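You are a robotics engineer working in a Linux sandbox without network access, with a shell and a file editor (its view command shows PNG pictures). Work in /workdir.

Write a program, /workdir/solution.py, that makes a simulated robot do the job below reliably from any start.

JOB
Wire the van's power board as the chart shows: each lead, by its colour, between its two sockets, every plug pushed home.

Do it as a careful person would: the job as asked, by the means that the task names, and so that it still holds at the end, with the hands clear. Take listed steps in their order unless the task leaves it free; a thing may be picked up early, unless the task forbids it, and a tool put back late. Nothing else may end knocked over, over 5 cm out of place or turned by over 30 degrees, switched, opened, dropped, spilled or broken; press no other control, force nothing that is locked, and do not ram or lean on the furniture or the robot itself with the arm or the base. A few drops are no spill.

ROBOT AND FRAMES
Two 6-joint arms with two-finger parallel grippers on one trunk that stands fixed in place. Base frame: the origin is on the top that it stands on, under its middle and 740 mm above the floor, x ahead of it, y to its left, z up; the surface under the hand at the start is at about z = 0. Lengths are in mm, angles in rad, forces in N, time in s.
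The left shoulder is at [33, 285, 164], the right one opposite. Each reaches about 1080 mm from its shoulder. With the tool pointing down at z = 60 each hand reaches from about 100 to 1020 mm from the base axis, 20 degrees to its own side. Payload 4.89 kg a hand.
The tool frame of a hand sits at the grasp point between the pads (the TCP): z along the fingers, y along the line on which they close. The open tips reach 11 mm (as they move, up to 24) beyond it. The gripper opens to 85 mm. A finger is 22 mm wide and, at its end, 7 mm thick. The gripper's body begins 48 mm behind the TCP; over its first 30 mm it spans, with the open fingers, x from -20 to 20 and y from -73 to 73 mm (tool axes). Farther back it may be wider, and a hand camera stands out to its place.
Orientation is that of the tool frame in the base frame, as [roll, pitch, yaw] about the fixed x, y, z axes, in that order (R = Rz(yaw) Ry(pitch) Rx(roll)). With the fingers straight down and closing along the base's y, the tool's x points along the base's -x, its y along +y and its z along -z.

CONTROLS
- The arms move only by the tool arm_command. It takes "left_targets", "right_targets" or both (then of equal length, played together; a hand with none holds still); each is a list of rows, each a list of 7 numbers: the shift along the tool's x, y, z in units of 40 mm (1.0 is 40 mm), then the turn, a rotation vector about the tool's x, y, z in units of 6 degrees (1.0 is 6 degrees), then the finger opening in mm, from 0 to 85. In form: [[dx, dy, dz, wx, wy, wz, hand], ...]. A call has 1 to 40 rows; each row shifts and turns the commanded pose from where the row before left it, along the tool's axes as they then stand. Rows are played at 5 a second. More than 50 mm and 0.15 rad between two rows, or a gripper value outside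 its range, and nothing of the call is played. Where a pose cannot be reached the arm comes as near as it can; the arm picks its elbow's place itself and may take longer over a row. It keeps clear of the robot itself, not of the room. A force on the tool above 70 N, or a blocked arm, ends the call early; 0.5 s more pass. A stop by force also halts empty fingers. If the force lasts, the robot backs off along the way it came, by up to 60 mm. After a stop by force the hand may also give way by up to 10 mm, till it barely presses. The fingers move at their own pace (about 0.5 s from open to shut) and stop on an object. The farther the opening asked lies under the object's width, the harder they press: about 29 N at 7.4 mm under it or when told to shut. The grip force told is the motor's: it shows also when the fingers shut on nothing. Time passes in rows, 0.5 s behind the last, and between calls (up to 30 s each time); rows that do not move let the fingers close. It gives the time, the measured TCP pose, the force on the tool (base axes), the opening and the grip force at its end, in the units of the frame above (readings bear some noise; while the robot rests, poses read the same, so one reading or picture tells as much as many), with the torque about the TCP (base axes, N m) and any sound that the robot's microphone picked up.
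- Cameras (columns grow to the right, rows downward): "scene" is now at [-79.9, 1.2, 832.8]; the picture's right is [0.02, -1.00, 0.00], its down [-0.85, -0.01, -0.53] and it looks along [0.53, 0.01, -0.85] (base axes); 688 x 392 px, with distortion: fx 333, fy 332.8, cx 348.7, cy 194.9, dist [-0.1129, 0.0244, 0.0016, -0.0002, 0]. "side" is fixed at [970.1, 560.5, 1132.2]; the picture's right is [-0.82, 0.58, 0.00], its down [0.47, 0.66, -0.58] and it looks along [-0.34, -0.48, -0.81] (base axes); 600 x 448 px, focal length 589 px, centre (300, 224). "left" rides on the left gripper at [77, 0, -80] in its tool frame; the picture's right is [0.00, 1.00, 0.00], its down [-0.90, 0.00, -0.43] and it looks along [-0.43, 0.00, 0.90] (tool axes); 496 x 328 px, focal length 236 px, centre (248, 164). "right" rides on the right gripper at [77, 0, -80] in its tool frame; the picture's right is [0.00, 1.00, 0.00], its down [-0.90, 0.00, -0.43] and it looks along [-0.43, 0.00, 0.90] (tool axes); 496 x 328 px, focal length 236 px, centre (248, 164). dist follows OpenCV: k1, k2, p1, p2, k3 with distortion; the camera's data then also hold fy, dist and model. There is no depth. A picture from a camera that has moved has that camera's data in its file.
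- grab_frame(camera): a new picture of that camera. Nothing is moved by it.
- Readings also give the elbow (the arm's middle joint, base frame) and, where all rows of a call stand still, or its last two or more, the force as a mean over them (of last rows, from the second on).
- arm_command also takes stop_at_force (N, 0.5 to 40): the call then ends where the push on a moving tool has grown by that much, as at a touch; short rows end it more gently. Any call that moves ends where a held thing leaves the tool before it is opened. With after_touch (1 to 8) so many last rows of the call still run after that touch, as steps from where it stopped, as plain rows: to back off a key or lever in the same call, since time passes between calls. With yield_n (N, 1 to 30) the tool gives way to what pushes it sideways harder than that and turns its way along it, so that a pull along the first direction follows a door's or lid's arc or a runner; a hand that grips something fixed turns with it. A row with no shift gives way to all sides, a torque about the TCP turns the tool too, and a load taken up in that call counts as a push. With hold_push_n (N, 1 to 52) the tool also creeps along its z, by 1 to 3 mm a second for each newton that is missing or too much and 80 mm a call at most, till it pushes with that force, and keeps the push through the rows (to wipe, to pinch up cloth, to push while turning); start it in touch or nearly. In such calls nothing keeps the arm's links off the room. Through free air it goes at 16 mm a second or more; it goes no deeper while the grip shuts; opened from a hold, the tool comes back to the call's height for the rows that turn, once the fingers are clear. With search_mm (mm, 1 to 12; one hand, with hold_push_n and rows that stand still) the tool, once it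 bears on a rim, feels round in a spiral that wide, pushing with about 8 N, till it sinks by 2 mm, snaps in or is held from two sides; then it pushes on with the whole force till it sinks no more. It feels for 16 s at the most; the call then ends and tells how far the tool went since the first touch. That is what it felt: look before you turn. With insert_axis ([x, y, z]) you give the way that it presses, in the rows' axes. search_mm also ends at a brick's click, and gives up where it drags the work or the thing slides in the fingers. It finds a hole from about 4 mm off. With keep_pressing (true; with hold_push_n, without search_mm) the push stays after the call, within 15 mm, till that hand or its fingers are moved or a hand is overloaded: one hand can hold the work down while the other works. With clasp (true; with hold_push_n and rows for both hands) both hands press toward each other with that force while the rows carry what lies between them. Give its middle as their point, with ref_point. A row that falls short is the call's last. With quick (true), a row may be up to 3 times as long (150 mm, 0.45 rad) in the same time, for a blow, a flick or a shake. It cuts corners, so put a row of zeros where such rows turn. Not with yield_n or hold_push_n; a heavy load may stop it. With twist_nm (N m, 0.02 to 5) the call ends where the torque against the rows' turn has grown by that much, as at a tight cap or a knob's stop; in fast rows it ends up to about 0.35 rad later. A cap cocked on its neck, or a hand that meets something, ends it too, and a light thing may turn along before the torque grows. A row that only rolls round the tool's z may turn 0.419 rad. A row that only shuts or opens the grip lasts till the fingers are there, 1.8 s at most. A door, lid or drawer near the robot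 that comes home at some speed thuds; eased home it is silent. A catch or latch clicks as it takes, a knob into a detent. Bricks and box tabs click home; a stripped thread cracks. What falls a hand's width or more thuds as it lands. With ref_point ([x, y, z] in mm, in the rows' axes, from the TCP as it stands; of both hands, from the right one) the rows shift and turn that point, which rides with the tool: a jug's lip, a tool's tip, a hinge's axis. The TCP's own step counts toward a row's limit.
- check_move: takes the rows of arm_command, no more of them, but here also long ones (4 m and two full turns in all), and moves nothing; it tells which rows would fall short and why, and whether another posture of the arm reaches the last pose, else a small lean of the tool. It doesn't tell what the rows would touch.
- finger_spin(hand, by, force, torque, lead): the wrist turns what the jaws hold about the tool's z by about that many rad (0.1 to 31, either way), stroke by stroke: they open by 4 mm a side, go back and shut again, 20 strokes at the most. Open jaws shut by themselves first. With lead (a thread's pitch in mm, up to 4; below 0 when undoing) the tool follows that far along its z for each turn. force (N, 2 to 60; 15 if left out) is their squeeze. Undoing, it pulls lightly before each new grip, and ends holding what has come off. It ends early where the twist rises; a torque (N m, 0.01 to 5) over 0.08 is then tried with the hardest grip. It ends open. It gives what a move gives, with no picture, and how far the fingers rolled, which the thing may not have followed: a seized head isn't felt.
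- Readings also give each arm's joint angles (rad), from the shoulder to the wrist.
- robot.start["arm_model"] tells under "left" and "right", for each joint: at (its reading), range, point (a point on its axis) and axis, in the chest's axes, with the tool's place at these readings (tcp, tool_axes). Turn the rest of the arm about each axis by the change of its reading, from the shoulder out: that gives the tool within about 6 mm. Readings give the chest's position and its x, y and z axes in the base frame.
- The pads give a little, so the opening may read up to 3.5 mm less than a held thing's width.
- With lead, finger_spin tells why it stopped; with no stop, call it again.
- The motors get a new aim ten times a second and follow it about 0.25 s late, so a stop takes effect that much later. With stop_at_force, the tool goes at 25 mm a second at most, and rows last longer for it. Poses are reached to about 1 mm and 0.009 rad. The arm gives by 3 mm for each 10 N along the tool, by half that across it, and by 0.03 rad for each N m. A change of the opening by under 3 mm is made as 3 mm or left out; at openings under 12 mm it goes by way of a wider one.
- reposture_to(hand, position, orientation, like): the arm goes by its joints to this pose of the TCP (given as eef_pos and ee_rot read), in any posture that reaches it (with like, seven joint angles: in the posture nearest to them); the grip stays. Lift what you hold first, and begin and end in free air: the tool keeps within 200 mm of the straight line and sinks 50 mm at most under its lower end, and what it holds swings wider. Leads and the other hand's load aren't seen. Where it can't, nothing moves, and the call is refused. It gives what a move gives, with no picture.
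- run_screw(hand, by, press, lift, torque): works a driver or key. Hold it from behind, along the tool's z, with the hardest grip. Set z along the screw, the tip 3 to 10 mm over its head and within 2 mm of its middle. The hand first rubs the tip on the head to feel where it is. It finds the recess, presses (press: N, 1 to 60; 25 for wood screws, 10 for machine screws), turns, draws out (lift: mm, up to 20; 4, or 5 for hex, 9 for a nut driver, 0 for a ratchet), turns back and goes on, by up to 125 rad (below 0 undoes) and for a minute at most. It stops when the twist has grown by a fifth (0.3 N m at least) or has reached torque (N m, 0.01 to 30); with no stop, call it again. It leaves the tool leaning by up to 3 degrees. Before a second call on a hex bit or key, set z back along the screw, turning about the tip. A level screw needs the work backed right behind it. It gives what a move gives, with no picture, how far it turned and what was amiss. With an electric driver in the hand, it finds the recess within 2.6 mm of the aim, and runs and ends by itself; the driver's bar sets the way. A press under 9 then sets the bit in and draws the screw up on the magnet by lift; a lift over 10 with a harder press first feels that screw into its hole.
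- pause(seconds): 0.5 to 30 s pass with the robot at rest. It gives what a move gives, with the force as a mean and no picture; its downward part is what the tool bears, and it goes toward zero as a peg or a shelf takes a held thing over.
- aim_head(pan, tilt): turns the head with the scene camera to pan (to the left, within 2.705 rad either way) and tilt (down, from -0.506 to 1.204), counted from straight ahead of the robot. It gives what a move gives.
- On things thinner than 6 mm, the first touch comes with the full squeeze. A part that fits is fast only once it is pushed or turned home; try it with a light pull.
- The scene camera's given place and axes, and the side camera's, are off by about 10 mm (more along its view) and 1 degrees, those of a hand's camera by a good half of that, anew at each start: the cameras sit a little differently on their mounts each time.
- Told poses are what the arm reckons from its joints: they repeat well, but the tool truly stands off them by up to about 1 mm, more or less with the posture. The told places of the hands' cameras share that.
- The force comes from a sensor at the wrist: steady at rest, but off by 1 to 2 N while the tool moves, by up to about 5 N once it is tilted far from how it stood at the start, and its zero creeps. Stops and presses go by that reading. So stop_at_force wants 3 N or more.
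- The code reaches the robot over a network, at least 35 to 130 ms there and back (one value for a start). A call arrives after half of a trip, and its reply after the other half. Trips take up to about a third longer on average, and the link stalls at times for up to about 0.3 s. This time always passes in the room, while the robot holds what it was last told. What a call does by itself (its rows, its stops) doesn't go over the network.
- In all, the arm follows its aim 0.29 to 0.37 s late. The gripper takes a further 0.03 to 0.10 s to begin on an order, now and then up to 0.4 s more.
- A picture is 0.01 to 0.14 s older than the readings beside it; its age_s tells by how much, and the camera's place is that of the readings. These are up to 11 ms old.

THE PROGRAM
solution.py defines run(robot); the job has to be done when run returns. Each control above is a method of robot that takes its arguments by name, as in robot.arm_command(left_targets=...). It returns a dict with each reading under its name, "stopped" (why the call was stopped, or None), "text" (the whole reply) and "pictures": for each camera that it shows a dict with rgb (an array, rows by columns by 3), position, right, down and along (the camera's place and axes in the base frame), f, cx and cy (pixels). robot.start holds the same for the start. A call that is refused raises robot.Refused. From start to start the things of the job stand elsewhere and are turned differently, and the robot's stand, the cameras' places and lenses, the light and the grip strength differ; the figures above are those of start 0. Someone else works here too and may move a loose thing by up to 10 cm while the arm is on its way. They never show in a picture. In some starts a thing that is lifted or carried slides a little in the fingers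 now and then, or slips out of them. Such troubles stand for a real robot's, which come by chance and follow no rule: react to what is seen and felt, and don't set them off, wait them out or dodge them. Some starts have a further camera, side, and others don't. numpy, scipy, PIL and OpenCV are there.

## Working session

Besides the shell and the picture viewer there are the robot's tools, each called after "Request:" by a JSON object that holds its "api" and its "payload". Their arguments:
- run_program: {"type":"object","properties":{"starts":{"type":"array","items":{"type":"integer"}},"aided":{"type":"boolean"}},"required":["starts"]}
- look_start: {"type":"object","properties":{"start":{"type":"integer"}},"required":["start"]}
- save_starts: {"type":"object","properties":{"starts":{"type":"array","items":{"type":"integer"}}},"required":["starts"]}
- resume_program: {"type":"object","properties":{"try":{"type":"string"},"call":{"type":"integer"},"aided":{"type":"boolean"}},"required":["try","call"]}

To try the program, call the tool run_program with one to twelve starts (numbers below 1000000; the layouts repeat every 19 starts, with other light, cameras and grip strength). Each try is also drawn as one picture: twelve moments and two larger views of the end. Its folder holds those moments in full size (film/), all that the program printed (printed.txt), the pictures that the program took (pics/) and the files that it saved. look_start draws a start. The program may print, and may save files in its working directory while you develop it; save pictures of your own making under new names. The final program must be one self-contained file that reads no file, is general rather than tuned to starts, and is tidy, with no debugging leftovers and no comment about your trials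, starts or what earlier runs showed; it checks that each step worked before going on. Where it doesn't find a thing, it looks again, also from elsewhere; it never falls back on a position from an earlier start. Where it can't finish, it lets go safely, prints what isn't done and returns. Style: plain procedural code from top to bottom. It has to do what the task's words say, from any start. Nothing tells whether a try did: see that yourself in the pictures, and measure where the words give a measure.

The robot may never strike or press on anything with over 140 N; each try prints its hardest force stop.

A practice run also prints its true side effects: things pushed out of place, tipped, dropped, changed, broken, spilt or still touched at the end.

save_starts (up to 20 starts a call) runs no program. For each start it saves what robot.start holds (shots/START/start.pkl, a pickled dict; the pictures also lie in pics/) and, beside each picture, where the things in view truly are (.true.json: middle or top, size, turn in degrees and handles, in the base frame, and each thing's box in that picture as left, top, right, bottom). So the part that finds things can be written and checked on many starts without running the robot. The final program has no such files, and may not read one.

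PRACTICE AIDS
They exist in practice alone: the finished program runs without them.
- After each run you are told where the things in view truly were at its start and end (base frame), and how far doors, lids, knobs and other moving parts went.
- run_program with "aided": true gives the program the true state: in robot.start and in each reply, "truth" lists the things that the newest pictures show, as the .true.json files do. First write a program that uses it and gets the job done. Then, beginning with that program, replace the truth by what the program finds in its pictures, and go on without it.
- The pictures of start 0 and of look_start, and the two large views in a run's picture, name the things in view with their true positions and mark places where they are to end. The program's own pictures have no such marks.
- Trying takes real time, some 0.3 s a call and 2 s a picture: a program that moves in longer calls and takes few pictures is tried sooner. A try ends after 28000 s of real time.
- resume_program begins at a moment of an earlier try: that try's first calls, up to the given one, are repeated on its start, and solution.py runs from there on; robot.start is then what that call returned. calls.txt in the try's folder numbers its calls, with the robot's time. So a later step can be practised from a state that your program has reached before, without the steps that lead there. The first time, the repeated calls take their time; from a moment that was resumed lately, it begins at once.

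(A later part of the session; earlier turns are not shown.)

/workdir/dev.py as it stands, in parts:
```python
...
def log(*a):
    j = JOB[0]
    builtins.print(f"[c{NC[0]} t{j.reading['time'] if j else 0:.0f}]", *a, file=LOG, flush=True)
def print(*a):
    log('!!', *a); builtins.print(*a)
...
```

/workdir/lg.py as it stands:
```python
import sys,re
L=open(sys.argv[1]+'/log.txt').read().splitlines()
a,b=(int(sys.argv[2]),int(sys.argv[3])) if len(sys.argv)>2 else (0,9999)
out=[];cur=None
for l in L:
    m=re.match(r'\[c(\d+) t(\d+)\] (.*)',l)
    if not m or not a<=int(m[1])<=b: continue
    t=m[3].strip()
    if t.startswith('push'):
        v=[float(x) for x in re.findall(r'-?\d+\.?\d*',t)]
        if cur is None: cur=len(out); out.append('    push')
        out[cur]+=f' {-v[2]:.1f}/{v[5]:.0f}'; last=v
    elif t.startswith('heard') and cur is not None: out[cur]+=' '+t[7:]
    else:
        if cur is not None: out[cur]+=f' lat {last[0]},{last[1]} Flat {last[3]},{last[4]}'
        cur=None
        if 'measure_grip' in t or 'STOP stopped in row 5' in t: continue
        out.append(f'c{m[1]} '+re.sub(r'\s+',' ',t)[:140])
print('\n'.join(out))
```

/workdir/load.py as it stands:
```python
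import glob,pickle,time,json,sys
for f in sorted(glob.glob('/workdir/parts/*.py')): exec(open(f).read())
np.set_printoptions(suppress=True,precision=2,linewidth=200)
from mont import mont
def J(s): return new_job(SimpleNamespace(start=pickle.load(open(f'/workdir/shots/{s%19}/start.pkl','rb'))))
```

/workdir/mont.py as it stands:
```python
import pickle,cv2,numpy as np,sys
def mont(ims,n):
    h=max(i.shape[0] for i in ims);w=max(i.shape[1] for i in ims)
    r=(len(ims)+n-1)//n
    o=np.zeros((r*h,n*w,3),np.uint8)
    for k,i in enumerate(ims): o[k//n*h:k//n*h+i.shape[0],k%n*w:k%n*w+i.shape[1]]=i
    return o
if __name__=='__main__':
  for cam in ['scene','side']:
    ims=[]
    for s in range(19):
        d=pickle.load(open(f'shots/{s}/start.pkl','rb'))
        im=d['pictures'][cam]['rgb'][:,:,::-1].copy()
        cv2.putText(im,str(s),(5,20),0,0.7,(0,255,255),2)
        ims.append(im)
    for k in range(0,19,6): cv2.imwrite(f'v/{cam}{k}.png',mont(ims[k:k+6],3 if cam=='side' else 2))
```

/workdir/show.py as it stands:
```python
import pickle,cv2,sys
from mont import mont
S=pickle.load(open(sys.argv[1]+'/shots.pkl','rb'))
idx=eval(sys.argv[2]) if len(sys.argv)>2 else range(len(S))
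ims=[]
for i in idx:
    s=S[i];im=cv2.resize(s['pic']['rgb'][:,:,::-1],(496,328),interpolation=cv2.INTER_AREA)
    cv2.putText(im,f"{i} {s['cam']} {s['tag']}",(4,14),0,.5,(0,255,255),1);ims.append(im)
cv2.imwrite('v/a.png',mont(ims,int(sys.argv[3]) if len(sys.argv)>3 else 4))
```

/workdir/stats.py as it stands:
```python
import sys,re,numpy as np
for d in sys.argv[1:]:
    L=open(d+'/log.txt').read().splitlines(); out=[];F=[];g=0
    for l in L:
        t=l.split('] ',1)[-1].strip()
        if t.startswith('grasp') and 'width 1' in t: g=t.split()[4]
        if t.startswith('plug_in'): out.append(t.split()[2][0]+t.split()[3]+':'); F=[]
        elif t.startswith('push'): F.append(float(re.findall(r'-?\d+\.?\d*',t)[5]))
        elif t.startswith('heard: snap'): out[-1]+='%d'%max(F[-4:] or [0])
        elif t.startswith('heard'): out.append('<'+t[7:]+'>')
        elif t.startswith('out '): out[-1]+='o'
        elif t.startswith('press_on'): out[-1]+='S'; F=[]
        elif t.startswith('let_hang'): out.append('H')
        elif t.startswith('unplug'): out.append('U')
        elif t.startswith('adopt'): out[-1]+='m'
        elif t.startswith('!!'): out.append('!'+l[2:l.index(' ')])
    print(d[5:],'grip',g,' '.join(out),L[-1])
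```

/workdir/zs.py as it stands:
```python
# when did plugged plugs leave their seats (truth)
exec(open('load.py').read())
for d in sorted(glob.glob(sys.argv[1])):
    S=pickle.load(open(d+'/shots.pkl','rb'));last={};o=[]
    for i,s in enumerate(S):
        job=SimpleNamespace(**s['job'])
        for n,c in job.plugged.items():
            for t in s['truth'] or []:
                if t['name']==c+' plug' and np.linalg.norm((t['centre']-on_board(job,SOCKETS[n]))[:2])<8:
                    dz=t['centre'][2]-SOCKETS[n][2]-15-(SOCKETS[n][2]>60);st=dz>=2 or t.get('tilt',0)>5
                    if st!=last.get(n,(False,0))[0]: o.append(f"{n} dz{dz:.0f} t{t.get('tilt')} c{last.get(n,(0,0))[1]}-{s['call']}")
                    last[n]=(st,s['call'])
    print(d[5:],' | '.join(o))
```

Request:
{"api": "run_program", "payload": {"starts": [10,11,12,14,15,18,1,3,9,13], "aided": true}}

```text
start 10: the program ran to its end; ended at 1347 s after 679 calls; force stops 0; side effects: none; picture: runs/025_start10/film.png
truly, at the start (base frame, mm): red lead middle [524.0, 269.0, 3.0]; red plug middle [554.0, 164.0, 7.0], turned 4.0 degrees; red plug middle [510.0, 161.0, 7.0], turned -175.0 degrees; yellow lead middle [341.0, 299.0, 3.0]; yellow plug middle [347.0, 190.0, 7.0], turned 172.0 degrees; yellow plug middle [303.0, 197.0, 7.0], turned -9.0 degrees; orange lead middle [584.0, -389.0, 3.0]; orange plug middle [605.0, -282.0, 7.0], turned -179.0 degrees; orange plug middle [561.0, -283.0, 7.0], turned 0.0 degrees; white lead middle [627.0, 311.0, 3.0]; white plug middle [659.0, 206.0, 7.0], turned 5.0 degrees; white plug middle [615.0, 203.0, 7.0], turned -173.0 degrees; green lead middle [350.0, -399.0, 3.0]; green plug middle [387.0, -297.0, 7.0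], turned -9.0 degrees; green plug middle [343.0, -290.0, 7.0], turned 173.0 degrees; blue lead middle [494.0, -420.0, 3.0]
truly, at the end (base frame, mm): red lead middle [365.0, -122.0, 70.0]; red plug middle [429.0, -76.0, 57.0], turned -64.0 degrees; red plug middle [375.0, -156.0, 82.0], turned 103.0 degrees; yellow lead middle [500.0, -201.0, 96.0]; yellow plug middle [433.0, -156.0, 82.0], turned 36.0 degrees; yellow plug middle [525.0, -147.0, 55.0], turned -60.0 degrees; orange lead middle [468.0, 31.0, 63.0]; orange plug middle [453.0, 44.0, 55.0], turned 54.0 degrees; orange plug middle [428.0, -24.0, 57.0], turned -9.0 degrees; white lead middle [406.0, -52.0, 74.0]; white plug middle [377.0, 44.0, 56.0], turned -62.0 degrees; white plug middle [489.0, -76.0, 57.0], turned 81.0 degrees; green lead middle [563.0, 41.0, 71.0]; green plug middle [605.0, 44.0, 55.0], turned 52.0 degrees; green plug middle [490.0, -23.0, 57.0], turned -8.0 degrees; blue lead middle [559.0, 10.0, 74.0]
blue lead: the plug is no longer where it was
blue lead: the plug is no longer where it was
All leads are wired.

start 11: the program ran to its end; ended at 1128 s after 535 calls; force stops 0; side effects: none; picture: runs/025_start11/film.png
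truly, at the start (base frame, mm): red lead middle [534.0, 282.0, 3.0]; red plug middle [549.0, 174.0, 7.0], turned -5.0 degrees; red plug middle [505.0, 177.0, 7.0], turned 177.0 degrees; yellow lead middle [373.0, 316.0, 3.0]; yellow plug middle [398.0, 210.0, 7.0], turned -178.0 degrees; yellow plug middle [354.0, 209.0, 7.0], turned 1.0 degrees; orange lead middle [609.0, -396.0, 3.0]; orange plug middle [621.0, -288.0, 7.0], turned -174.0 degrees; orange plug middle [577.0, -292.0, 7.0], turned 4.0 degrees; white lead middle [675.0, 287.0, 3.0]; white plug middle [661.0, 179.0, 7.0], turned 161.0 degrees; white plug middle [620.0, 194.0, 7.0], turned 161.0 degrees; green lead middle [401.0, -414.0, 3.0]; green plug middle [397.0, -305.0, 7.0], turned 13.0 degrees; green plug middle [354.0, -315.0, 7.0], turned -165.0 degrees; blue lead middle [494.0, -398.0, 3.0]
truly, at the end (base frame, mm): red lead middle [454.0, -146.0, 98.0]; red plug middle [375.0, -155.0, 82.0], turned 47.0 degrees; red plug middle [429.0, -76.0, 57.0], turned -57.0 degrees; yellow lead middle [497.0, -197.0, 82.0]; yellow plug middle [433.0, -156.0, 82.0], turned 41.0 degrees; yellow plug middle [525.0, -147.0, 55.0], turned -60.0 degrees; orange lead middle [499.0, 7.0, 75.0]; orange plug middle [453.0, 44.0, 55.0], turned 139.0 degrees; orange plug middle [429.0, -24.0, 57.0], turned -122.0 degrees; white lead middle [405.0, -53.0, 73.0]; white plug middle [377.0, 43.0, 55.0], turned -80.0 degrees; white plug middle [489.0, -76.0, 57.0], turned 81.0 degrees; green lead middle [586.0, -19.0, 71.0]; green plug middle [605.0, 44.0, 55.0], turned 133.0 degrees; green plug middle [490.0, -24.0, 57.0], turned -122.0 degrees; blue lead middle [597.0, -15.0, 88.0]
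All leads are wired.

start 12: the program ran to its end; ended at 2058 s after 1194 calls; force stops 0; side effects: none; picture: runs/025_start12/film.png
truly, at the start (base frame, mm): red lead middle [541.0, 411.0, 3.0]; red plug middle [573.0, 307.0, 7.0], turned 5.0 degrees; red plug middle [529.0, 303.0, 7.0], turned -174.0 degrees; yellow lead middle [373.0, 388.0, 3.0]; yellow plug middle [385.0, 280.0, 7.0], turned 175.0 degrees; yellow plug middle [341.0, 284.0, 7.0], turned -6.0 degrees; orange lead middle [611.0, -325.0, 3.0]; orange plug middle [628.0, -217.0, 7.0], turned -176.0 degrees; orange plug middle [584.0, -220.0, 7.0], turned 2.0 degrees; white lead middle [653.0, 370.0, 3.0]; white plug middle [657.0, 261.0, 7.0], turned -11.0 degrees; white plug middle [613.0, 269.0, 7.0], turned 172.0 degrees; green lead middle [343.0, -286.0, 3.0]; green plug middle [414.0, -204.0, 7.0], turned -30.0 degrees; green plug middle [376.0, -182.0, 7.0], turned 152.0 degrees; blue lead middle [479.0, -301.0, 3.0]
truly, at the end (base frame, mm): red lead middle [362.0, -20.0, 72.0]; red plug middle [429.0, 24.0, 57.0], turned -71.0 degrees; red plug middle [375.0, -56.0, 82.0], turned 103.0 degrees; yellow lead middle [500.0, -103.0, 84.0]; yellow plug middle [433.0, -57.0, 82.0], turned 37.0 degrees; yellow plug middle [525.0, -47.0, 55.0], turned -58.0 degrees; orange lead middle [391.0, 134.0, 73.0]; orange plug middle [428.0, 76.0, 58.0], turned -114.0 degrees; orange plug middle [453.0, 144.0, 55.0], turned 99.0 degrees; white lead middle [478.0, 106.0, 105.0]; white plug middle [489.0, 24.0, 57.0], turned 38.0 degrees; white plug middle [378.0, 143.0, 55.0], turned -75.0 degrees; green lead middle [589.0, 89.0, 69.0]; green plug middle [605.0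, 145.0, 55.0], turned 142.0 degrees; green plug middle [490.0, 76.0, 58.0], turned -98.0 degrees; blue lead middle [493.0, 88.0, 76.0]
white lead: the plug has slid in the fingers
white lead: the plug has slid in the fingers
white lead: the plug has slid in the fingers
white lead: the plug has slid in the fingers
white lead: the plug has slid in the fingers
white lead: the plug has slid in the fingers
white lead: the plug has slid in the fingers
white lead: the plug has slid in the fingers
white lead: the plug has slid in the fingers
white lead: the plug has slid in the fingers
white lead: the pin did not find B
red lead: the pin did not find LOAD
All leads are wired.

start 14: the program ran to its end; ended at 2557 s after 1133 calls; force stops 1, the hardest at 82 N; side effects: none; picture: runs/025_start14/film.png
truly, at the start (base frame, mm): red lead middle [531.0, 329.0, 3.0]; red plug middle [559.0, 224.0, 7.0], turned 3.0 degrees; red plug middle [515.0, 222.0, 7.0], turned -176.0 degrees; yellow lead middle [360.0, 325.0, 3.0]; yellow plug middle [344.0, 218.0, 7.0], turned 160.0 degrees; yellow plug middle [303.0, 233.0, 7.0], turned -21.0 degrees; orange lead middle [591.0, -334.0, 3.0]; orange plug middle [637.0, -235.0, 7.0], turned 167.0 degrees; orange plug middle [594.0, -225.0, 7.0], turned -14.0 degrees; white lead middle [623.0, 343.0, 3.0]; white plug middle [642.0, 236.0, 7.0], turned -2.0 degrees; white plug middle [598.0, 238.0, 7.0], turned -179.0 degrees; green lead middle [380.0, -331.0, 3.0]; green plug middle [354.0, -226.0, 7.0], turned 25.0 degrees; green plug middle [314.0, -244.0, 7.0], turned -153.0 degrees; blue lead middle [501.0, -375.0, 3.0]
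truly, at the end (base frame, mm): red lead middle [365.0, -65.0, 70.0]; red plug middle [429.0, -26.0, 58.0], turned -65.0 degrees; red plug middle [375.0, -105.0, 82.0], turned 82.0 degrees; yellow lead middle [499.0, -150.0, 91.0]; yellow plug middle [433.0, -106.0, 82.0], turned 37.0 degrees; yellow plug middle [525.0, -97.0, 55.0], turned -59.0 degrees; orange lead middle [591.0, -334.0, 3.0]; orange plug middle [637.0, -235.0, 7.0], turned 167.0 degrees; orange plug middle [594.0, -225.0, 7.0], turned -14.0 degrees; white lead middle [400.0, 1.0, 79.0]; white plug middle [377.0, 94.0, 55.0], turned -61.0 degrees; white plug middle [489.0, -26.0, 57.0], turned 81.0 degrees; green lead middle [524.0, 102.0, 74.0]; green plug middle [489.0, 26.0, 57.0], turned -122.0 degrees; green plug middle [605.0, 94.0, 55.0], turned 99.0 degrees; blue lead middle [593.0, 38.0, 71.0]
purple lead: the plug is no longer where it was
purple lead: the plug is no longer where it was
purple lead: the plug is no longer where it was
purple lead: the plug is no longer where it was
purple lead: the plug is no longer where it was
orange lead: the lead was not found
orange lead: the lead was not found
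orange lead: the lead was not found
orange lead: the lead was not found
orange lead: the lead was not found
orange lead: the lead was not found
white lead: no clear way for the arms
white lead: no clear way for the arms
white lead: the plugs are out of reach
white lead: stopped in row 15 (left hand): the force on the tool passed its limit at 82 N (the readings are from after the stop); the commanded pose is now the measured one
white lead: no clear way for the arms
white lead: no clear way for the arms
orange lead: the lead was not found
orange lead: the lead was not found
orange lead: the lead was not found
orange lead: the lead was not found
orange lead: the lead was not found
orange lead: the lead was not found
orange lead: the lead was not found
orange lead: the lead was not found
orange lead: the lead was not found
orange lead: the lead was not found
orange lead: the lead was not found
orange lead: the lead was not found
Not wired: orange

start 15: the program ran to its end; ended at 1248 s after 636 calls; force stops 0; side effects: none; picture: runs/025_start15/film.png
truly, at the start (base frame, mm): red lead middle [557.0, 307.0, 3.0]; red plug middle [568.0, 199.0, 7.0], turned -6.0 degrees; red plug middle [524.0, 203.0, 7.0], turned 175.0 degrees; yellow lead middle [393.0, 324.0, 3.0]; yellow plug middle [395.0, 214.0, 7.0], turned 173.0 degrees; yellow plug middle [352.0, 224.0, 7.0], turned -11.0 degrees; orange lead middle [656.0, -365.0, 3.0]; orange plug middle [677.0, -258.0, 7.0], turned -179.0 degrees; orange plug middle [633.0, -258.0, 7.0], turned 0.0 degrees; white lead middle [676.0, 308.0, 3.0]; white plug middle [664.0, 200.0, 7.0], turned 162.0 degrees; white plug middle [622.0, 213.0, 7.0], turned 162.0 degrees; green lead middle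 [369.0, -417.0, 3.0]; green plug middle [409.0, -315.0, 7.0], turned -10.0 degrees; green plug middle [365.0, -308.0, 7.0], turned 172.0 degrees; blue lead middle [531.0, -410.0, 3.0]
truly, at the end (base frame, mm): red lead middle [366.0, -116.0, 71.0]; red plug middle [429.0, -76.0, 57.0], turned -59.0 degrees; red plug middle [376.0, -155.0, 82.0], turned 83.0 degrees; yellow lead middle [440.0, -176.0, 92.0]; yellow plug middle [525.0, -147.0, 55.0], turned -63.0 degrees; yellow plug middle [434.0, -155.0, 83.0], turned 83.0 degrees; orange lead middle [500.0, 6.0, 94.0]; orange plug middle [453.0, 44.0, 55.0], turned 138.0 degrees; orange plug middle [428.0, -24.0, 57.0], turned -121.0 degrees; white lead middle [400.0, -47.0, 74.0]; white plug middle [377.0, 44.0, 55.0], turned -78.0 degrees; white plug middle [489.0, -76.0, 57.0], turned 82.0 degrees; green lead middle [524.0, 52.0, 74.0]; green plug middle [489.0, -24.0, 57.0], turned -123.0 degrees; green plug middle [605.0, 44.0, 55.0], turned 97.0 degrees; blue lead middle [592.0, -10.0, 71.0]
All leads are wired.

start 18: the program ran to its end; ended at 1366 s after 724 calls; force stops 0; side effects: none; picture: runs/025_start18/film.png
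truly, at the start (base frame, mm): red lead middle [567.0, 400.0, 3.0]; red plug middle [557.0, 292.0, 7.0], turned -18.0 degrees; red plug middle [515.0, 305.0, 7.0], turned 164.0 degrees; yellow lead middle [330.0, 368.0, 3.0]; yellow plug middle [354.0, 262.0, 7.0], turned -178.0 degrees; yellow plug middle [310.0, 261.0, 7.0], turned 0.0 degrees; orange lead middle [664.0, -285.0, 3.0]; orange plug middle [622.0, -185.0, 7.0], turned 34.0 degrees; orange plug middle [586.0, -209.0, 7.0], turned 34.0 degrees; white lead middle [657.0, 413.0, 3.0]; white plug middle [651.0, 304.0, 7.0], turned -15.0 degrees; white plug middle [609.0, 315.0, 7.0], turned 167.0 degrees; green lead middle [431.0, -310.0, 3.0]; green plug middle [420.0, -201.0, 7.0], turned 17.0 degrees; green plug middle [378.0, -214.0, 7.0], turned -161.0 degrees; blue lead middle [526.0, -303.0, 3.0]
truly, at the end (base frame, mm): red lead middle [445.0, -46.0, 98.0]; red plug middle [375.0, -55.0, 83.0], turned 90.0 degrees; red plug middle [429.0, 24.0, 57.0], turned -59.0 degrees; yellow lead middle [497.0, -98.0, 83.0]; yellow plug middle [433.0, -56.0, 82.0], turned 42.0 degrees; yellow plug middle [525.0, -47.0, 55.0], turned -59.0 degrees; orange lead middle [414.0, 151.0, 76.0]; orange plug middle [428.0, 76.0, 57.0], turned -143.0 degrees; orange plug middle [453.0, 144.0, 55.0], turned 98.0 degrees; white lead middle [405.0, 48.0, 74.0]; white plug middle [377.0, 144.0, 55.0], turned -59.0 degrees; white plug middle [489.0, 24.0, 57.0], turned 81.0 degrees; green lead middle [584.0, 79.0, 72.0]; green plug middle [605.0, 144.0, 55.0], turned 133.0 degrees; green plug middle [489.0, 76.0, 57.0], turned -122.0 degrees; blue lead middle [599.0, 87.0, 89.0]
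orange lead: the hanging plug has moved
orange lead: the pin did not find A
All leads are wired.

start 1: the program ran to its end; ended at 1168 s after 551 calls; force stops 0; side effects: none; picture: runs/025_start1/film.png
truly, at the start (base frame, mm): red lead middle [571.0, 295.0, 3.0]; red plug middle [561.0, 187.0, 7.0], turned -18.0 degrees; red plug middle [519.0, 199.0, 7.0], turned 164.0 degrees; yellow lead middle [356.0, 267.0, 3.0]; yellow plug middle [391.0, 164.0, 7.0], turned -173.0 degrees; yellow plug middle [347.0, 159.0, 7.0], turned 6.0 degrees; orange lead middle [609.0, -407.0, 3.0]; orange plug middle [654.0, -308.0, 7.0], turned 168.0 degrees; orange plug middle [611.0, -298.0, 7.0], turned -14.0 degrees; white lead middle [676.0, 305.0, 3.0]; white plug middle [649.0, 199.0, 7.0], turned 154.0 degrees; white plug middle [610.0, 219.0, 7.0], turned 154.0 degrees; green lead middle [301.0, -393.0, 3.0]; green plug middle [380.0, -319.0, 7.0], turned -36.0 degrees; green plug middle [345.0, -293.0, 7.0], turned 146.0 degrees; blue lead middle [465.0, -422.0, 3.0]
truly, at the end (base frame, mm): red lead middle [366.0, -117.0, 70.0]; red plug middle [429.0, -76.0, 57.0], turned -60.0 degrees; red plug middle [375.0, -156.0, 82.0], turned 82.0 degrees; yellow lead middle [441.0, -173.0, 92.0]; yellow plug middle [525.0, -147.0, 55.0], turned -58.0 degrees; yellow plug middle [433.0, -156.0, 82.0], turned 83.0 degrees; orange lead middle [393.0, 36.0, 72.0]; orange plug middle [428.0, -24.0, 57.0], turned -120.0 degrees; orange plug middle [453.0, 44.0, 55.0], turned 99.0 degrees; white lead middle [404.0, -46.0, 75.0]; white plug middle [377.0, 44.0, 55.0], turned -56.0 degrees; white plug middle [489.0, -76.0, 57.0], turned 80.0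 degrees; green lead middle [529.0, 42.0, 75.0]; green plug middle [489.0, -24.0, 57.0], turned 172.0 degrees; green plug middle [605.0, 43.0, 55.0], turned 100.0 degrees; blue lead middle [494.0, -12.0, 76.0]
green lead: the hanging plug has moved
All leads are wired.

start 3: the program ran to its end; ended at 1277 s after 630 calls; force stops 0; side effects: none; picture: runs/025_start3/film.png
truly, at the start (base frame, mm): red lead middle [547.0, 391.0, 3.0]; red plug middle [575.0, 286.0, 7.0], turned 3.0 degrees; red plug middle [531.0, 283.0, 7.0], turned -176.0 degrees; yellow lead middle [286.0, 409.0, 3.0]; yellow plug middle [355.0, 325.0, 7.0], turned -152.0 degrees; yellow plug middle [316.0, 304.0, 7.0], turned 27.0 degrees; orange lead middle [636.0, -316.0, 3.0]; orange plug middle [633.0, -208.0, 7.0], turned -166.0 degrees; orange plug middle [590.0, -218.0, 7.0], turned 12.0 degrees; white lead middle [623.0, 411.0, 3.0]; white plug middle [667.0, 311.0, 7.0], turned 11.0 degrees; white plug middle [623.0, 302.0, 7.0], turned -166.0 degrees; green lead middle [382.0, -300.0, 3.0]; green plug middle [435.0, -205.0, 7.0], turned -18.0 degrees; green plug middle [393.0, -192.0, 7.0], turned 164.0 degrees; blue lead middle [504.0, -330.0, 3.0]
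truly, at the end (base frame, mm): red lead middle [366.0, -23.0, 70.0]; red plug middle [429.0, 24.0, 57.0], turned -61.0 degrees; red plug middle [375.0, -56.0, 82.0], turned 103.0 degrees; yellow lead middle [456.0, -80.0, 85.0]; yellow plug middle [525.0, -47.0, 55.0], turned 7.0 degrees; yellow plug middle [434.0, -55.0, 82.0], turned 82.0 degrees; orange lead middle [393.0, 135.0, 72.0]; orange plug middle [428.0, 76.0, 57.0], turned -120.0 degrees; orange plug middle [453.0, 144.0, 55.0], turned 99.0 degrees; white lead middle [404.0, 54.0, 75.0]; white plug middle [377.0, 144.0, 56.0], turned -62.0 degrees; white plug middle [489.0, 24.0, 57.0], turned 81.0 degrees; green lead middle [523.0, 151.0, 73.0]; green plug middle [489.0, 76.0, 58.0], turned -121.0 degrees; green plug middle [605.0, 144.0, 55.0], turned 97.0 degrees; blue lead middle [493.0, 89.0, 76.0]
All leads are wired.

start 9: the program ran to its end; ended at 1213 s after 631 calls; force stops 0; side effects: none; picture: runs/025_start9/film.png
truly, at the start (base frame, mm): red lead middle [506.0, 398.0, 3.0]; red plug middle [561.0, 304.0, 7.0], turned 18.0 degrees; red plug middle [520.0, 289.0, 7.0], turned -161.0 degrees; yellow lead middle [264.0, 372.0, 3.0]; yellow plug middle [313.0, 274.0, 7.0], turned -165.0 degrees; yellow plug middle [270.0, 263.0, 7.0], turned 14.0 degrees; orange lead middle [607.0, -285.0, 3.0]; orange plug middle [640.0, -182.0, 7.0], turned 174.0 degrees; orange plug middle [597.0, -177.0, 7.0], turned -7.0 degrees; white lead middle [614.0, 395.0, 3.0]; white plug middle [653.0, 294.0, 7.0], turned 9.0 degrees; white plug middle [609.0, 287.0, 7.0], turned -169.0 degrees; green lead middle [415.0, -274.0, 3.0]; green plug middle [421.0, -165.0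, 7.0], turned 8.0 degrees; green plug middle [378.0, -171.0, 7.0], turned -170.0 degrees; blue lead middle [503.0, -320.0, 3.0]
truly, at the end (base frame, mm): red lead middle [451.0, -50.0, 109.0]; red plug middle [375.0, -55.0, 82.0], turned 45.0 degrees; red plug middle [429.0, 24.0, 57.0], turned -59.0 degrees; yellow lead middle [456.0, -82.0, 83.0]; yellow plug middle [525.0, -47.0, 55.0], turned 7.0 degrees; yellow plug middle [433.0, -55.0, 82.0], turned 82.0 degrees; orange lead middle [393.0, 136.0, 72.0]; orange plug middle [428.0, 76.0, 57.0], turned -119.0 degrees; orange plug middle [453.0, 144.0, 55.0], turned 100.0 degrees; white lead middle [475.0, 108.0, 114.0]; white plug middle [489.0, 24.0, 57.0], turned 58.0 degrees; white plug middle [377.0, 144.0, 55.0], turned -58.0 degrees; green lead middle [525.0, 151.0, 74.0]; green plug middle [489.0, 76.0, 57.0], turned -120.0 degrees; green plug middle [605.0, 144.0, 55.0], turned 98.0 degrees; blue lead middle [592.0, 89.0, 70.0]
All leads are wired.

start 13: the program ran to its end; ended at 3152 s after 1530 calls; force stops 0; side effects: none; picture: runs/025_start13/film.png
truly, at the start (base frame, mm): red lead middle [528.0, 228.0, 3.0]; red plug middle [561.0, 125.0, 7.0], turned 6.0 degrees; red plug middle [517.0, 120.0, 7.0], turned -173.0 degrees; yellow lead middle [309.0, 205.0, 3.0]; yellow plug middle [357.0, 108.0, 7.0], turned -165.0 degrees; yellow plug middle [314.0, 97.0, 7.0], turned 14.0 degrees; orange lead middle [559.0, -518.0, 3.0]; orange plug middle [606.0, -421.0, 7.0], turned 165.0 degrees; orange plug middle [564.0, -408.0, 7.0], turned 173.0 degrees; white lead middle [625.0, 187.0, 3.0]; white plug middle [663.0, 85.0, 7.0], turned 8.0 degrees; white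 plug middle [619.0, 79.0, 7.0], turned -170.0 degrees; green lead middle [438.0, -527.0, 4.0]; green plug middle [430.0, -420.0, 7.0], turned -167.0 degrees; green plug middle [389.0, -428.0, 7.0], turned -165.0 degrees; blue lead middle [492.0, -510.0, 4.0]
truly, at the end (base frame, mm): red lead middle [452.0, -242.0, 86.0]; red plug middle [376.0, -256.0, 82.0], turned 64.0 degrees; red plug middle [429.0, -176.0, 57.0], turned -54.0 degrees; yellow lead middle [658.0, -410.0, 18.0]; yellow plug middle [613.0, -372.0, 7.0], turned -55.0 degrees; yellow plug middle [617.0, -329.0, 7.0], turned -113.0 degrees; orange lead middle [457.0, -61.0, 54.0]; orange plug middle [419.0, -54.0, 22.0], turned -45.0 degrees; orange plug middle [497.0, -17.0, 47.0], turned 52.0 degrees; white lead middle [474.0, -91.0, 119.0]; white plug middle [489.0, -176.0, 57.0], turned 47.0 degrees; white plug middle [377.0, -56.0, 55.0], turned -57.0 degrees; green lead middle [528.0, -59.0, 74.0]; green plug middle [489.0, -124.0, 57.0], turned 173.0 degrees; green plug middle [605.0, -56.0, 55.0], turned 100.0 degrees; blue lead middle [590.0, -96.0, 79.0]
he fingers missed the plug
yellow lead: the fingers missed the plug
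yellow lead: the fingers missed the plug
yellow lead: the fingers missed the plug
orange lead: the plug did not go home in A
orange lead: the fingers missed the plug
orange lead: the fingers missed the plug
orange lead: the fingers missed the plug
orange lead: the fingers missed the plug
orange lead: the fingers missed the plug
orange lead: the fingers missed the plug
orange lead: the fingers missed the plug
orange lead: the fingers missed the plug
orange lead: the fingers missed the plug
orange lead: the fingers missed the plug
orange lead: the fingers missed the plug
orange lead: the fingers missed the plug
orange lead: the fingers missed the plug
orange lead: the fingers missed the plug
orange lead: the fingers missed the plug
orange lead: the fingers missed the plug
orange lead: the fingers missed the plug
orange lead: the fingers missed the plug
orange lead: the fingers missed the plug
orange lead: the fingers missed the plug
orange lead: the fingers missed the plug
orange lead: the fingers missed the plug
orange lead: the fingers missed the plug
orange lead: the fingers missed the plug
orange lead: the fingers missed the plug
orange lead: the fingers missed the plug
orange lead: the fingers missed the plug
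orange lead: the fingers missed the plug
orange lead: the fingers missed the plug
red lead: the pin did not find LOAD
yellow lead: it has come out of SOLAR
orange lead: it has come out of A
yellow lead: the fingers missed the plug
yellow lead: the fingers missed the plug
yellow lead: the fingers missed the plug
yellow lead: the fingers missed the plug
yellow lead: the fingers missed the plug
yellow lead: the fingers missed the plug
orange lead: the fingers missed the plug
orange lead: the fingers missed the plug
orange lead: the fingers missed the plug
orange lead: the fingers missed the plug
orange lead: the fingers missed the plug
orange lead: the fingers missed the plug
yellow lead: the fingers missed the plug
yellow lead: the fingers missed the plug
yellow lead: the fingers missed the plug
yellow lead: the fingers missed the plug
yellow lead: the fingers missed the plug
yellow lead: the fingers missed the plug
orange lead: the fingers missed the plug
orange lead: the fingers missed the plug
orange lead: the fingers missed the plug
orange lead: the fingers missed the plug
orange lead: the fingers missed the plug
orange lead: the fingers missed the plug
Not wired: orange, yellow
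```

```bash
cd /workdir
python stats.py runs/025* | cut -c1-330; python zs.py 'runs/025*'; python - <<'E'
import pickle
S=pickle.load(open('/workdir/runs/025_start14/shots.pkl','rb'))
print([(i,s['tag']) for i,s in enumerate(S)][6:26])
E
python show.py runs/025_start14 "[8,10,11,12,13,15]" 3
```

```text
025_start1 grip 30.6 lE:11 rMETER:19 H !133 rC:8 lPHONE:12 lSOLAR:9 rCHARGE:19 rA:11 lLAMP:19 rD:10 lPUMP:17 rB:10 lFAN:11 lIN:9 rLOAD:12 !551 [c551 t1168] END real 2022
025_start10 grip 30.4 lE:16 rMETER:15 H rC:ooooooooooS17 lPHONE:10 lSOLAR:9 rCHARGE:17 H rA:12 lLAMP:11 !431 !436 H rD:12 lPUMP:14 rB:9 lFAN:S21 lIN:14 rLOAD:10 !679 [c679 t1347] END real 2313
025_start11 grip 43.1 lE:14 rMETER:16 rC:12 lPHONE:12 lSOLAR:15 rCHARGE:9 rA:20 lLAMP:11 rD:15 lPUMP:22 rB:20 lFAN:21 lIN:21 rLOAD:9 !535 [c535 t1128] END real 1888
025_start12 grip 42.5 lE:20 rMETER:oS21 H rC:oo26 lPHONE:19 lSOLAR:13 rCHARGE:oooooooo11 rA:16 lLAMP:20 rD:oo15 lPUMP:21 rB: !545 H rB: !562 H rB: !579 H rB: !596 H rB: !613 H rB: !630 H rB: !647 H rB: !664 H rB: !681 H rB: !698 H rB:ooooooooooooooo !824 rB:oo11 lFAN:oooo12 lIN:19 rLOAD:ooooooooooooooo !1070 rLOAD:oooooooooooooo
025_start13 grip 32.9 lE:S21 rMETER:9 H rC:16 lPHONE:9 H !231 lSOLAR:oooooooooooS !388 U !396 U !404 U !412 U !420 U !428 U !436 U !444 U !452 U !460 U !468 U !476 U !484 U !492 U !500 U !508 U !516 U !524 U !532 U !540 U !548 U !556 U !564 U !572 U !580 U !588 U !596 U !604 U !612 U !620 U !628 <thud> H H rA:oS !743 U !751 U !7
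025_start14 grip 26.8 !33 !38 !43 !48 !53 lE:10 rMETER:16 rC:9 lPHONE:17 lSOLAR:9 rCHARGE:17 !320 !349 !378 !407 !436 !465 rD:12 lPUMP:11 !538 !541 !544 !549 !552 !556 lIN:S22 rLOAD:ooS22 !703 !732 !761 !790 !819 !848 rB:15 lFAN:S17 !980 !1009 !1038 !1067 !1096 !1125 !1133 [c1133 t2557] END real 3113
025_start15 grip 38.6 lE:20 rMETER:12 rC:15 lPHONE:13 lSOLAR:16 rCHARGE:oooooooooooooo19 rA:18 lLAMP:19 rD:20 lPUMP:20 rB:10 lFAN:9 lIN:12 rLOAD:oo12 !636 [c636 t1248] END real 2169
025_start18 grip 29.6 lE:S22 rMETER:S23 rC:12 lPHONE:12 lSOLAR:11 rCHARGE:9 H !308 rA:ooooooooooooooo !432 rA:S22 lLAMP:11 rD:12 lPUMP:14 rB:11 lFAN:8 lIN:11 rLOAD:oo17 !724 [c724 t1366] END real 2332
025_start3 grip 26.9 lE:S19 rMETER:S22 rC:S17 lPHONE:13 H lSOLAR:S15 rCHARGE:S18 rA:10 lLAMP:16 rD:12 lPUMP:9 rB:12 lFAN:S15 lIN:12 rLOAD:12 !630 [c630 t1277] END real 2246
025_start9 grip 39.1 lE:9 rMETER:17 rC:12 lPHONE:11 H lSOLAR:11 rCHARGE:ooooooooooS18 rA:13 lLAMP:13 rD:11 lPUMP:12 rB:20 lFAN:17 lIN:12 rLOAD:15 !631 [c631 t1213] END real 2108
025_start1 
025_start10 
025_start11 
025_start12 
025_start13 
025_start14 
025_start15 
025_start18 
025_start3 
025_start9 
[(6, 'None survey'), (7, 'None survey'), (8, 'purple survey_table'), (9, 'purple survey_table'), (10, 'purple survey_table'), (11, 'purple survey_table'), (12, 'purple find_lead'), (13, 'purple pick_up'), (14, 'purple find_lead'), (15, 'purple pick_up'), (16, 'purple find_lead'), (17, 'purple pick_up'), (18, 'purple find_lead'), (19, 'purple pick_up'), (20, 'purple find_lead'), (21, 'purple pick_up'), (22, 'purple find_lead'), (23, 'purple pick_up'), (24, 'purple take_free_plug'), (25, 'purple take_free_plug')]
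```

View /workdir/v/a.png

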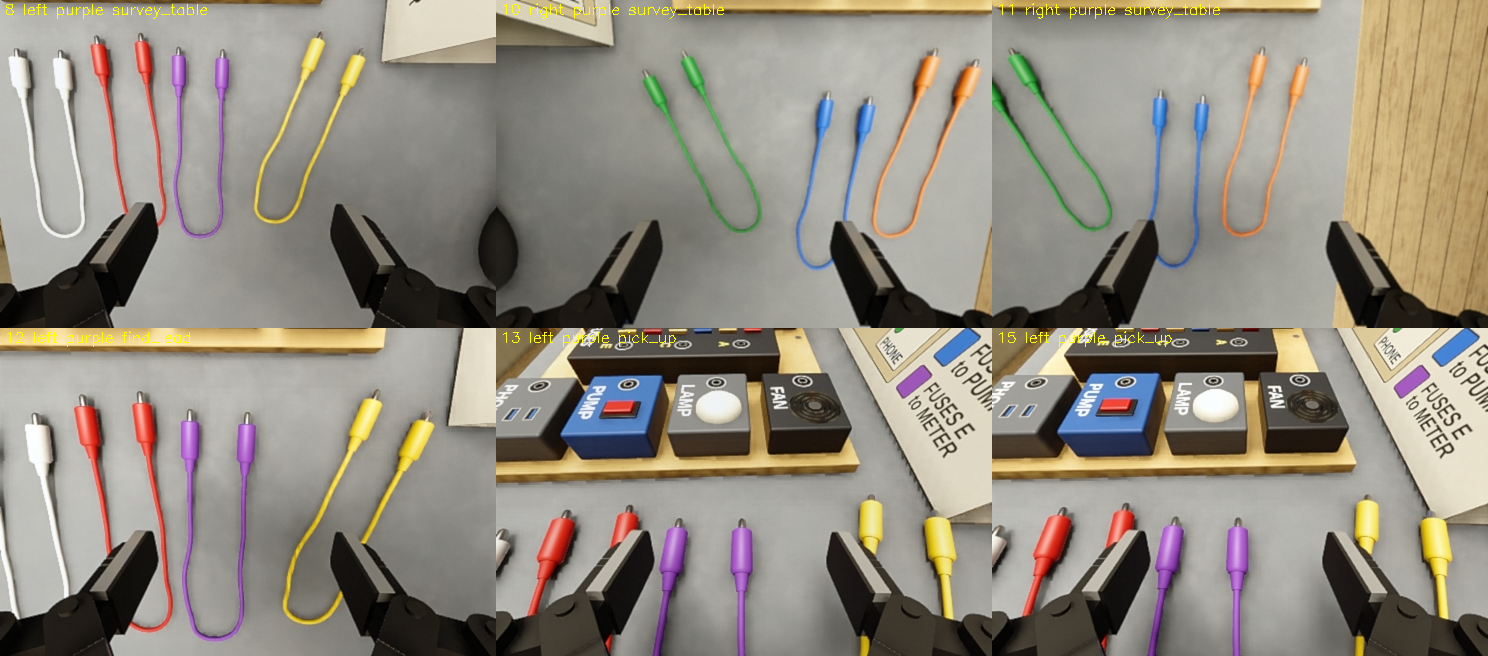

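```bash
cd /workdir && cat > oo.py <<'E'
import sys,re
for d in sys.argv[1:]:
    T=open(d+'/log.txt').read()
    for blk in re.split(r'(?=\[c\d+ t\d+\] plug_in)',T)[1:]:
        L=blk.splitlines(); n=sum(' out ' in l for l in L); st=[l for l in L if 'STOP' in l and ('sweep' in l or 'start_plug' in l)]
        if n or st:
            tb=[re.search(r'\[[^c].*tilt \S+',l)[0] for l in L[1:4] if 'true-bel' in l and L[0].split()[4] in l][:1]
            print(d[5:],L[0].split()[0],*L[0].split()[3:6],'outs',n,[re.search(r'row \d+',l)[0]+l[-12:-5] for l in st],re.sub(' +',' ',str(tb)),re.sub(' +',' ',str([re.search(r'pin.*>\d+',l)[0] for l in L[:6] if 'seen-' in l])))
E
python oo.py runs/025*
```

```text
025_start1 [c238 yellow right CHARGE outs 0 ['row 3eep_soc'] ['[0.2 0.5 0.3] tilt 1'] ['pin [1.1 0. 0.4] angle 61>59']
025_start10 [c134 green right C outs 10 ['row 3eep_soc'] ['[ 0.5 -0.2 1.2] tilt 1'] ['pin [-0.2 0. 1.4] angle 59>60']
025_start10 [c320 yellow right CHARGE outs 0 ['row 3eep_soc'] ['[-0.2 -0. 0.4] tilt 3'] ['pin [ 1.3 0. -0.6] angle 61>56']
025_start11 [c505 red right LOAD outs 0 ['row 2eep_soc'] ['[ 0.4 -0. -1.4] tilt 4'] ['pin [ 1.7 0. -2.3] angle 62>57']
025_start12 [c75 purple right METER outs 1 [] [] ['pin [ 2.7 0. -0.1] angle 60>44']
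025_start12 [c159 green right C outs 2 ['row 3eep_soc'] ['[ 0.3 -0.1 0.9] tilt 2'] ['pin [ 0.1 0. -1. ] angle 60>54']
025_start12 [c272 yellow right CHARGE outs 8 ['row 5start_p'] ['[-0.4 -0.1 -0.2] tilt 2'] ['pin [-3.6 0. -2.5] angle 61>55']
025_start12 [c383 orange right A outs 0 ['row 3eep_soc'] ['[-0.8 -0.2 0.4] tilt 1'] ['pin [-3.6 0. -1.1] angle 60>58']
025_start12 [c454 blue right D outs 2 [] [] ['pin [-3.6 0. 5.5] angle 60>61']
025_start12 [c712 white right B outs 15 ['row 4eep_soc'] ['[-1.2 -0.3 1.3] tilt 1'] ['pin [-2.4 0. 1.1] angle 60>60']
025_start12 [c825 white right B outs 2 ['row 5start_p'] ['[ 2.6 -0.3 -0.3] tilt 18'] ['pin [ 2.2 0. -6.9] angle 60>41']
025_start12 [c866 white left FAN outs 4 [] ['[ 0.2 -0.5 -0.3] tilt 2'] ['pin [2.4 0. 0.6] angle 60>63']
025_start12 [c966 red right LOAD outs 15 [] ['[ 0.2 -0.6 0.2] tilt 2'] ['pin [-1. 0. 3.4] angle 61>56']
025_start12 [c1071 red right LOAD outs 14 [] ['[ 1.2 -0.8 -2.6] tilt 3'] ['pin [0.7 0. 0.3] angle 61>54']
025_start13 [c241 yellow left SOLAR outs 11 [] ['[-0.6 0.5 2.3] tilt 5'] ['pin [1.6 0. 1.4] angle 62>55']
025_start13 [c687 orange right A outs 1 [] ['[0.5 0.4 4.8] tilt 6'] ['pin [2.7 0. 3.6] angle 56>50']
025_start13 [c1195 red right LOAD outs 15 [] ['[-0.5 -0.1 -0.4] tilt 3'] ['pin [ 1.3 0. -0.8] angle 59>55']
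025_start13 [c1293 red right LOAD outs 2 [] ['[ 0.6 0.6 -1.1] tilt 15'] ['pin [ 5.9 0. -5. ] angle 59>43']
025_start14 [c268 yellow right CHARGE outs 0 ['row 3eep_soc'] ['[1.1 0. 0.7] tilt 2'] ['pin [ 0.3 0. -0.6] angle 60>59']
025_start14 [c511 blue left PUMP outs 1 [] [] ['pin [ 0.9 0. -1.5] angle 60>58']
025_start14 [c617 red right LOAD outs 2 ['row 3eep_soc'] ['[0.3 0.4 0.4] tilt 1'] ['pin [ 0.6 0. -1. ] angle 61>58']
025_start15 [c193 yellow left SOLAR outs 0 ['row 32eep_soc'] ['[-0.7 -0.3 -0.6] tilt 1'] ['pin [ 0.2 0. -0.7] angle 60>59']
025_start15 [c218 yellow right CHARGE outs 14 ['row 2eep_soc'] ['[ 0.7 0. -0.8] tilt 2'] ['pin [ 2.2 0. -2.2] angle 62>55']
025_start15 [c499 white right B outs 0 ['row 2eep_soc'] ['[-0.6 0.1 0.7] tilt 1'] ['pin [0.4 0. 1.1] angle 59>58']
025_start15 [c593 red right LOAD outs 2 ['row 3eep_soc'] ['[-0.1 -0.3 -0.8] tilt 3'] ['pin [ 1.9 0. -2.2] angle 63>57']
025_start18 [c176 green left PHONE outs 2 [] ['[-0.2 -0.4 -1.1] tilt 1'] ['pin [ 1.9 0. -1.2] angle 60>54']
025_start18 [c318 orange right A outs 15 [] ['[-0.8 -0.8 3.3] tilt 2'] ['pin [-1.5 0. 5.3] angle 61>64']
025_start18 [c679 red right LOAD outs 2 ['row 3eep_soc'] ['[ 0.1 0. -1.3] tilt 3'] ['pin [ 1.1 0. -0.8] angle 62>61']
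025_start3 [c599 red right LOAD outs 0 ['row 3eep_soc'] ['[0.4 0.1 0.4] tilt 3'] ['pin [ 2.3 0. -1.3] angle 59>54']
025_start9 [c228 yellow right CHARGE outs 10 ['row 3eep_soc'] ['[ 0.7 -0.7 -0.1] tilt 2'] ['pin [ 1.5 0. -0.7] angle 62>59']
025_start9 [c599 red right LOAD outs 0 ['row 2eep_soc'] ['[ 0.2 -0. -0.3] tilt 3'] ['pin [ 1. 0. -1.3] angle 62>58']
```

```bash
cd /workdir && python lg.py runs/025_start9 228 250; python lg.py runs/025_start10 134 156;  python lg.py runs/025_start13 1195 1218; python lg.py runs/025_start13 241 262;  python lg.py runs/025_start18 318 340;  python lg.py runs/025_start1 238 262
```

```text
c228 plug_in yellow right CHARGE shot 45
c230 true-believed grip right [ 0.7 -0.7 -0.1] tilt 2 shot 45
c231 seen-believed [ 0.4 0. -0.1] pin [ 1.5 0. -0.7] angle 62>59 [35.6 37. ]
c234 STOP stopped in row 3 (right hand): the force on the tool changed by as much as was a ['f', 'sweep_socket']
    push -0.0/1 -0.0/6 -0.0/10 -0.0/13 lat 0.0,0.0 Flat -2.2,-1.0
c242 out [-0.1 -1.9 0.9] F [-0.2 -0.7 1.7] w 12.8
    push -0.0/1 -0.0/5 -0.0/10 0.1/12 lat 0.0,0.0 Flat -0.4,-0.2
c249 out [-0.2 -3.4 0.8] F [ 0.1 -0.9 1.6] w 12.8
c134 plug_in green right C shot 31
c136 true-believed grip right [ 0.5 -0.2 1.2] tilt 1 shot 31
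c137 true-believed grip left [ 0.8 -1. -0.3] tilt 1 shot 32
c137 seen-believed [-0.1 -0. 1.4] pin [-0.2 0. 1.4] angle 59>60 [35.9 55.3]
c140 STOP stopped in row 3 (right hand): the force on the tool changed by as much as was a ['f', 'sweep_socket']
    push -0.0/2 -0.0/6 0.1/8 0.1/12 lat 0.0,0.0 Flat -1.9,-0.3
c148 out [-0.4 -0.2 0.8] F [-1.5 1.6 -1.2] w 12.8
    push -0.0/1 -0.0/5 -0.0/7 -0.0/11 lat 0.0,0.0 Flat -0.1,-0.9
c155 out [-0.8 -1.3 0.9] F [-1.6 1.3 -1.3] w 12.8
c1195 plug_in red right LOAD shot 98
c1197 true-believed grip right [-0.5 -0.1 -0.4] tilt 3 shot 98
c1198 seen-believed [ 0.1 -0. -0. ] pin [ 1.3 0. -0.8] angle 59>55 [62.8 54.5]
    push -0.0/3 -0.0/10 -0.0/13 lat 0.0,0.0 Flat -0.7,1.0
c1208 out [0.9 0.2 0.9] F [-0.4 2.8 2.9] w 14.0
    push -0.0/4 0.1/9 0.1/12 lat 0.0,0.0 Flat -0.3,1.1
c1214 out [ 0.4 -1.9 0.7] F [0. 3. 2.6] w 14.0
    push -0.0/4 -0.0/8
c241 plug_in yellow left SOLAR shot 48
c243 true-believed grip left [-0.6 0.5 2.3] tilt 5 shot 48
c244 true-believed grip right [-0.5 0.3 -0.8] tilt 1 shot 49
c244 seen-believed [-0.7 0. 2.7] pin [1.6 0. 1.4] angle 62>55 [45.3 51.2]
    push -0.0/3 -0.0/5 -0.0/8 -0.1/11 -0.0/13 lat 0.0,0.0 Flat 0.5,0.7
c256 out [-1.3 -0.1 1.2] F [ 0.7 -2. 2.1] w 12.8
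    push -0.0/2 -0.0/4 0.1/7 0.3/10
c318 plug_in orange right A shot 56
c320 true-believed grip right [-0.8 -0.8 3.3] tilt 2 shot 56
c321 true-believed grip left [-0.3 0.7 -1. ] tilt 1 shot 57
c321 true-believed grip right [-0.8 -0.8 3.3] tilt 2 shot 57
c321 seen-believed [-0.4 -0. 4.7] pin [-1.5 0. 5.3] angle 61>64 [66. 57.7]
    push -0.0/2 -0.0/6 -0.0/10 0.1/14 lat 0.0,0.0 Flat -1.0,-0.1
c332 out [-0.1 0.2 0.7] F [1.3 1.6 4.4] w 12.8
    push -0.0/1 -0.0/5 -0.0/9 0.2/13 lat 0.0,0.0 Flat -0.2,-0.7
c339 out [-0.8 -1.6 0.4] F [1. 1.2 3.9] w 12.8
c238 plug_in yellow right CHARGE shot 48
c240 true-believed grip right [0.2 0.5 0.3] tilt 1 shot 48
c241 seen-believed [0.5 0. 0.7] pin [1.1 0. 0.4] angle 61>59 [27.7 49.7]
c244 STOP stopped in row 3 (right hand): the force on the tool changed by as much as was a ['f', 'sweep_socket']
    push -0.0/2 0.4/4 1.7/7 2.2/9 2.6/12 3.1/14 4.0/17 4.5/20 snap 8.0/15 8.5/18 lat 0.0,0.0 Flat 0.1,-2.6
c258 in [ 0.7 -0.3 -7.8] F [1.3 1.1 5.6] w 12.7
c262 pick_up orange shot 51
```

```bash
cd /workdir && for r in 016_start3 017_start16; do cut -d']' -f2- runs/$r/log.txt | grep -v true- | tr -s ' ' | tr '\n' ';'; echo; done; sed -n 232,236p runs/025_start9/calls.txt | cut -c1-300; python - <<'E'
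import re,glob,numpy as np
for pat in('014','025'):
  D={}
  for f in glob.glob(f'/workdir/runs/{pat}*/log.txt'):
    for blk in re.split(r'(?=\[c\d+ t\d+\] plug_in)',open(f).read())[1:]:
        m=re.search(r' (in|out) \[(.*?)\]',blk)
        if m: D.setdefault((m[1],blk.split()[4][0]+blk.split()[5]),[]).append([float(x) for x in m[2].split()])
  print(pat,' '.join(f"{k[0]}-{k[1]}:n{len(v)}{np.median(v,0).round(1).tolist()}".replace(' ','') for k,v in sorted(D.items())))
E
```

```text
 right A [ 0.6 -0.8 3.3]; t [-2.3 -4.1 1.8] [0. 0. 0.1]; t [-2.2 -4.3 0.6] [-0.2 0.1 0.1]; t [-2.2 -4. 0.1] [-0.1 0.2 1.3]; t [-2.1 -4. 0.1] [-0.5 0.2 3.1]; u [-2.1 -4. 0.1] [-0.4 0. 3.1]; u [-2.2 -4.1 0.2] [-0.1 0. 0.8]; 11 0 [ 9.8 -6. 0.3] [-0.7 -0.4 -0.1]; 11 1 [5.6 8.9 0. ] [ 0. -0.4 -0.1]; 11 2 [-9. 5.1 0. ] [0.3 0. 0.3]; 11 3 [-5.4 -9.5 0. ] [-0.8 0. 0.1]; 17 0 [15.5 -8.6 0.1] [-0.4 -0.4 0.1]; 17 1 [ 8.9 14.6 -0.2] [ 0.2 -0.4 0. ]; 17 2 [-14.3 8.5 0.3] [ 0. -0.1 0.1]; 17 3 [ -8.3 -14.5 0.4] [-0.5 0.3 0.2]; END real 1188;
 left IN [-0.1 0.3 3.2]; t [-2.8 3.9 1.9] [ 0. -0.1 -0.3]; t [-2.8 4. 0.7] [-0.2 0. -0.2]; t [-2.8 3.9 0.4] [-0.1 -0.3 1.7]; t [-2.8 3.9 0.4] [-0.4 -0.4 3.1]; u [-2.8 3.9 0.4] [-0.4 -0.4 3. ]; u [-3. 4.1 0.3] [-0.1 -0.2 0.4]; 11 0 [-10.5 -5.8 0.3] [-0.2 0.5 -0.2]; STOP stopped in row 6 (left hand): the force on the tool changed by as much as was as ['_run', 'exp']; 11 1 [ -3.2 -11.7 0.6] [-0.3 0.3 0.1]; 11 2 [9.1 2.8 2. ] [-0.4 -0.2 -0.3]; 11 3 [-6. 7.3 2.2] [ 0.1 0.2 -0.3]; 17 0 [-15.3 -11.1 2.1] [-0.2 0.4 -0.4]; 17 1 [ 8.4 -17.8 2.7] [-1. 0.3 -0.2]; 17 2 [14.7 5.8 2.3] [-0.5 -0.2 -0.5]; 17 3 [-8. 12.8 1.8] [0.5 0.3 0. ]; END real 1618;
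232 471.2 s arm_command
233 472.9 s arm_command
234 474.3 s arm_command
235 475.4 s arm_command
236 476.7 s arm_command
014 in-lE:n10[-0.0,0.0,-9.0] in-lFAN:n10[-0.3,0.2,-9.6] in-lIN:n10[-0.0,-0.1,-9.2] in-lLAMP:n10[-0.2,0.2,-8.8] in-lPHONE:n9[0.2,-0.1,-8.4] in-lPUMP:n10[0.0,-0.2,-8.5] in-lSOLAR:n10[-0.1,0.0,-8.8] in-rA:n10[-0.8,-1.0,-8.4] in-rB:n11[-0.3,-0.4,-8.7] in-rC:n10[0.0,-0.4,-7.8] in-rCHARGE:n10[-0.4,-0.4,-7.7] in-rD:n10[0.1,-0.2,-9.0] in-rLOAD:n10[-0.1,-0.6,-7.8] in-rMETER:n10[0.1,-0.2,-8.9] out-lPHONE:n1[0.3,-0.3,0.2]
025 in-lE:n10[0.1,-0.0,-8.9] in-lFAN:n9[0.2,-0.2,-9.2] in-lIN:n10[-0.1,0.3,-9.0] in-lLAMP:n8[0.6,-0.4,-9.0] in-lPHONE:n10[0.2,-0.0,-8.7] in-lPUMP:n10[0.2,-0.2,-8.9] in-lSOLAR:n9[0.0,0.0,-9.0] in-rA:n8[-0.4,-0.1,-8.9] in-rB:n9[-0.2,0.0,-8.9] in-rC:n8[-0.1,0.3,-8.9] in-rCHARGE:n6[0.2,-0.2,-7.8] in-rD:n9[-0.1,0.2,-9.2] in-rLOAD:n6[0.2,0.1,-8.2] in-rMETER:n9[0.2,0.3,-8.9] out-lFAN:n1[-2.3,-0.9,-0.1] out-lSOLAR:n1[-1.3,-0.1,1.2] out-rA:n2[0.5,0.8,0.4] out-rB:n2[0.0,-0.0,3.8] out-rC:n2[-0.2,-0.1,1.3] out-rCHARGE:n3[-0.1,-1.9,1.5] out-rD:n1[0.1,0.2,-1.0] out-rLOAD:n6[-0.3,-0.4,1.0] out-rMETER:n1[-0.3,-0.1,1.2]
```

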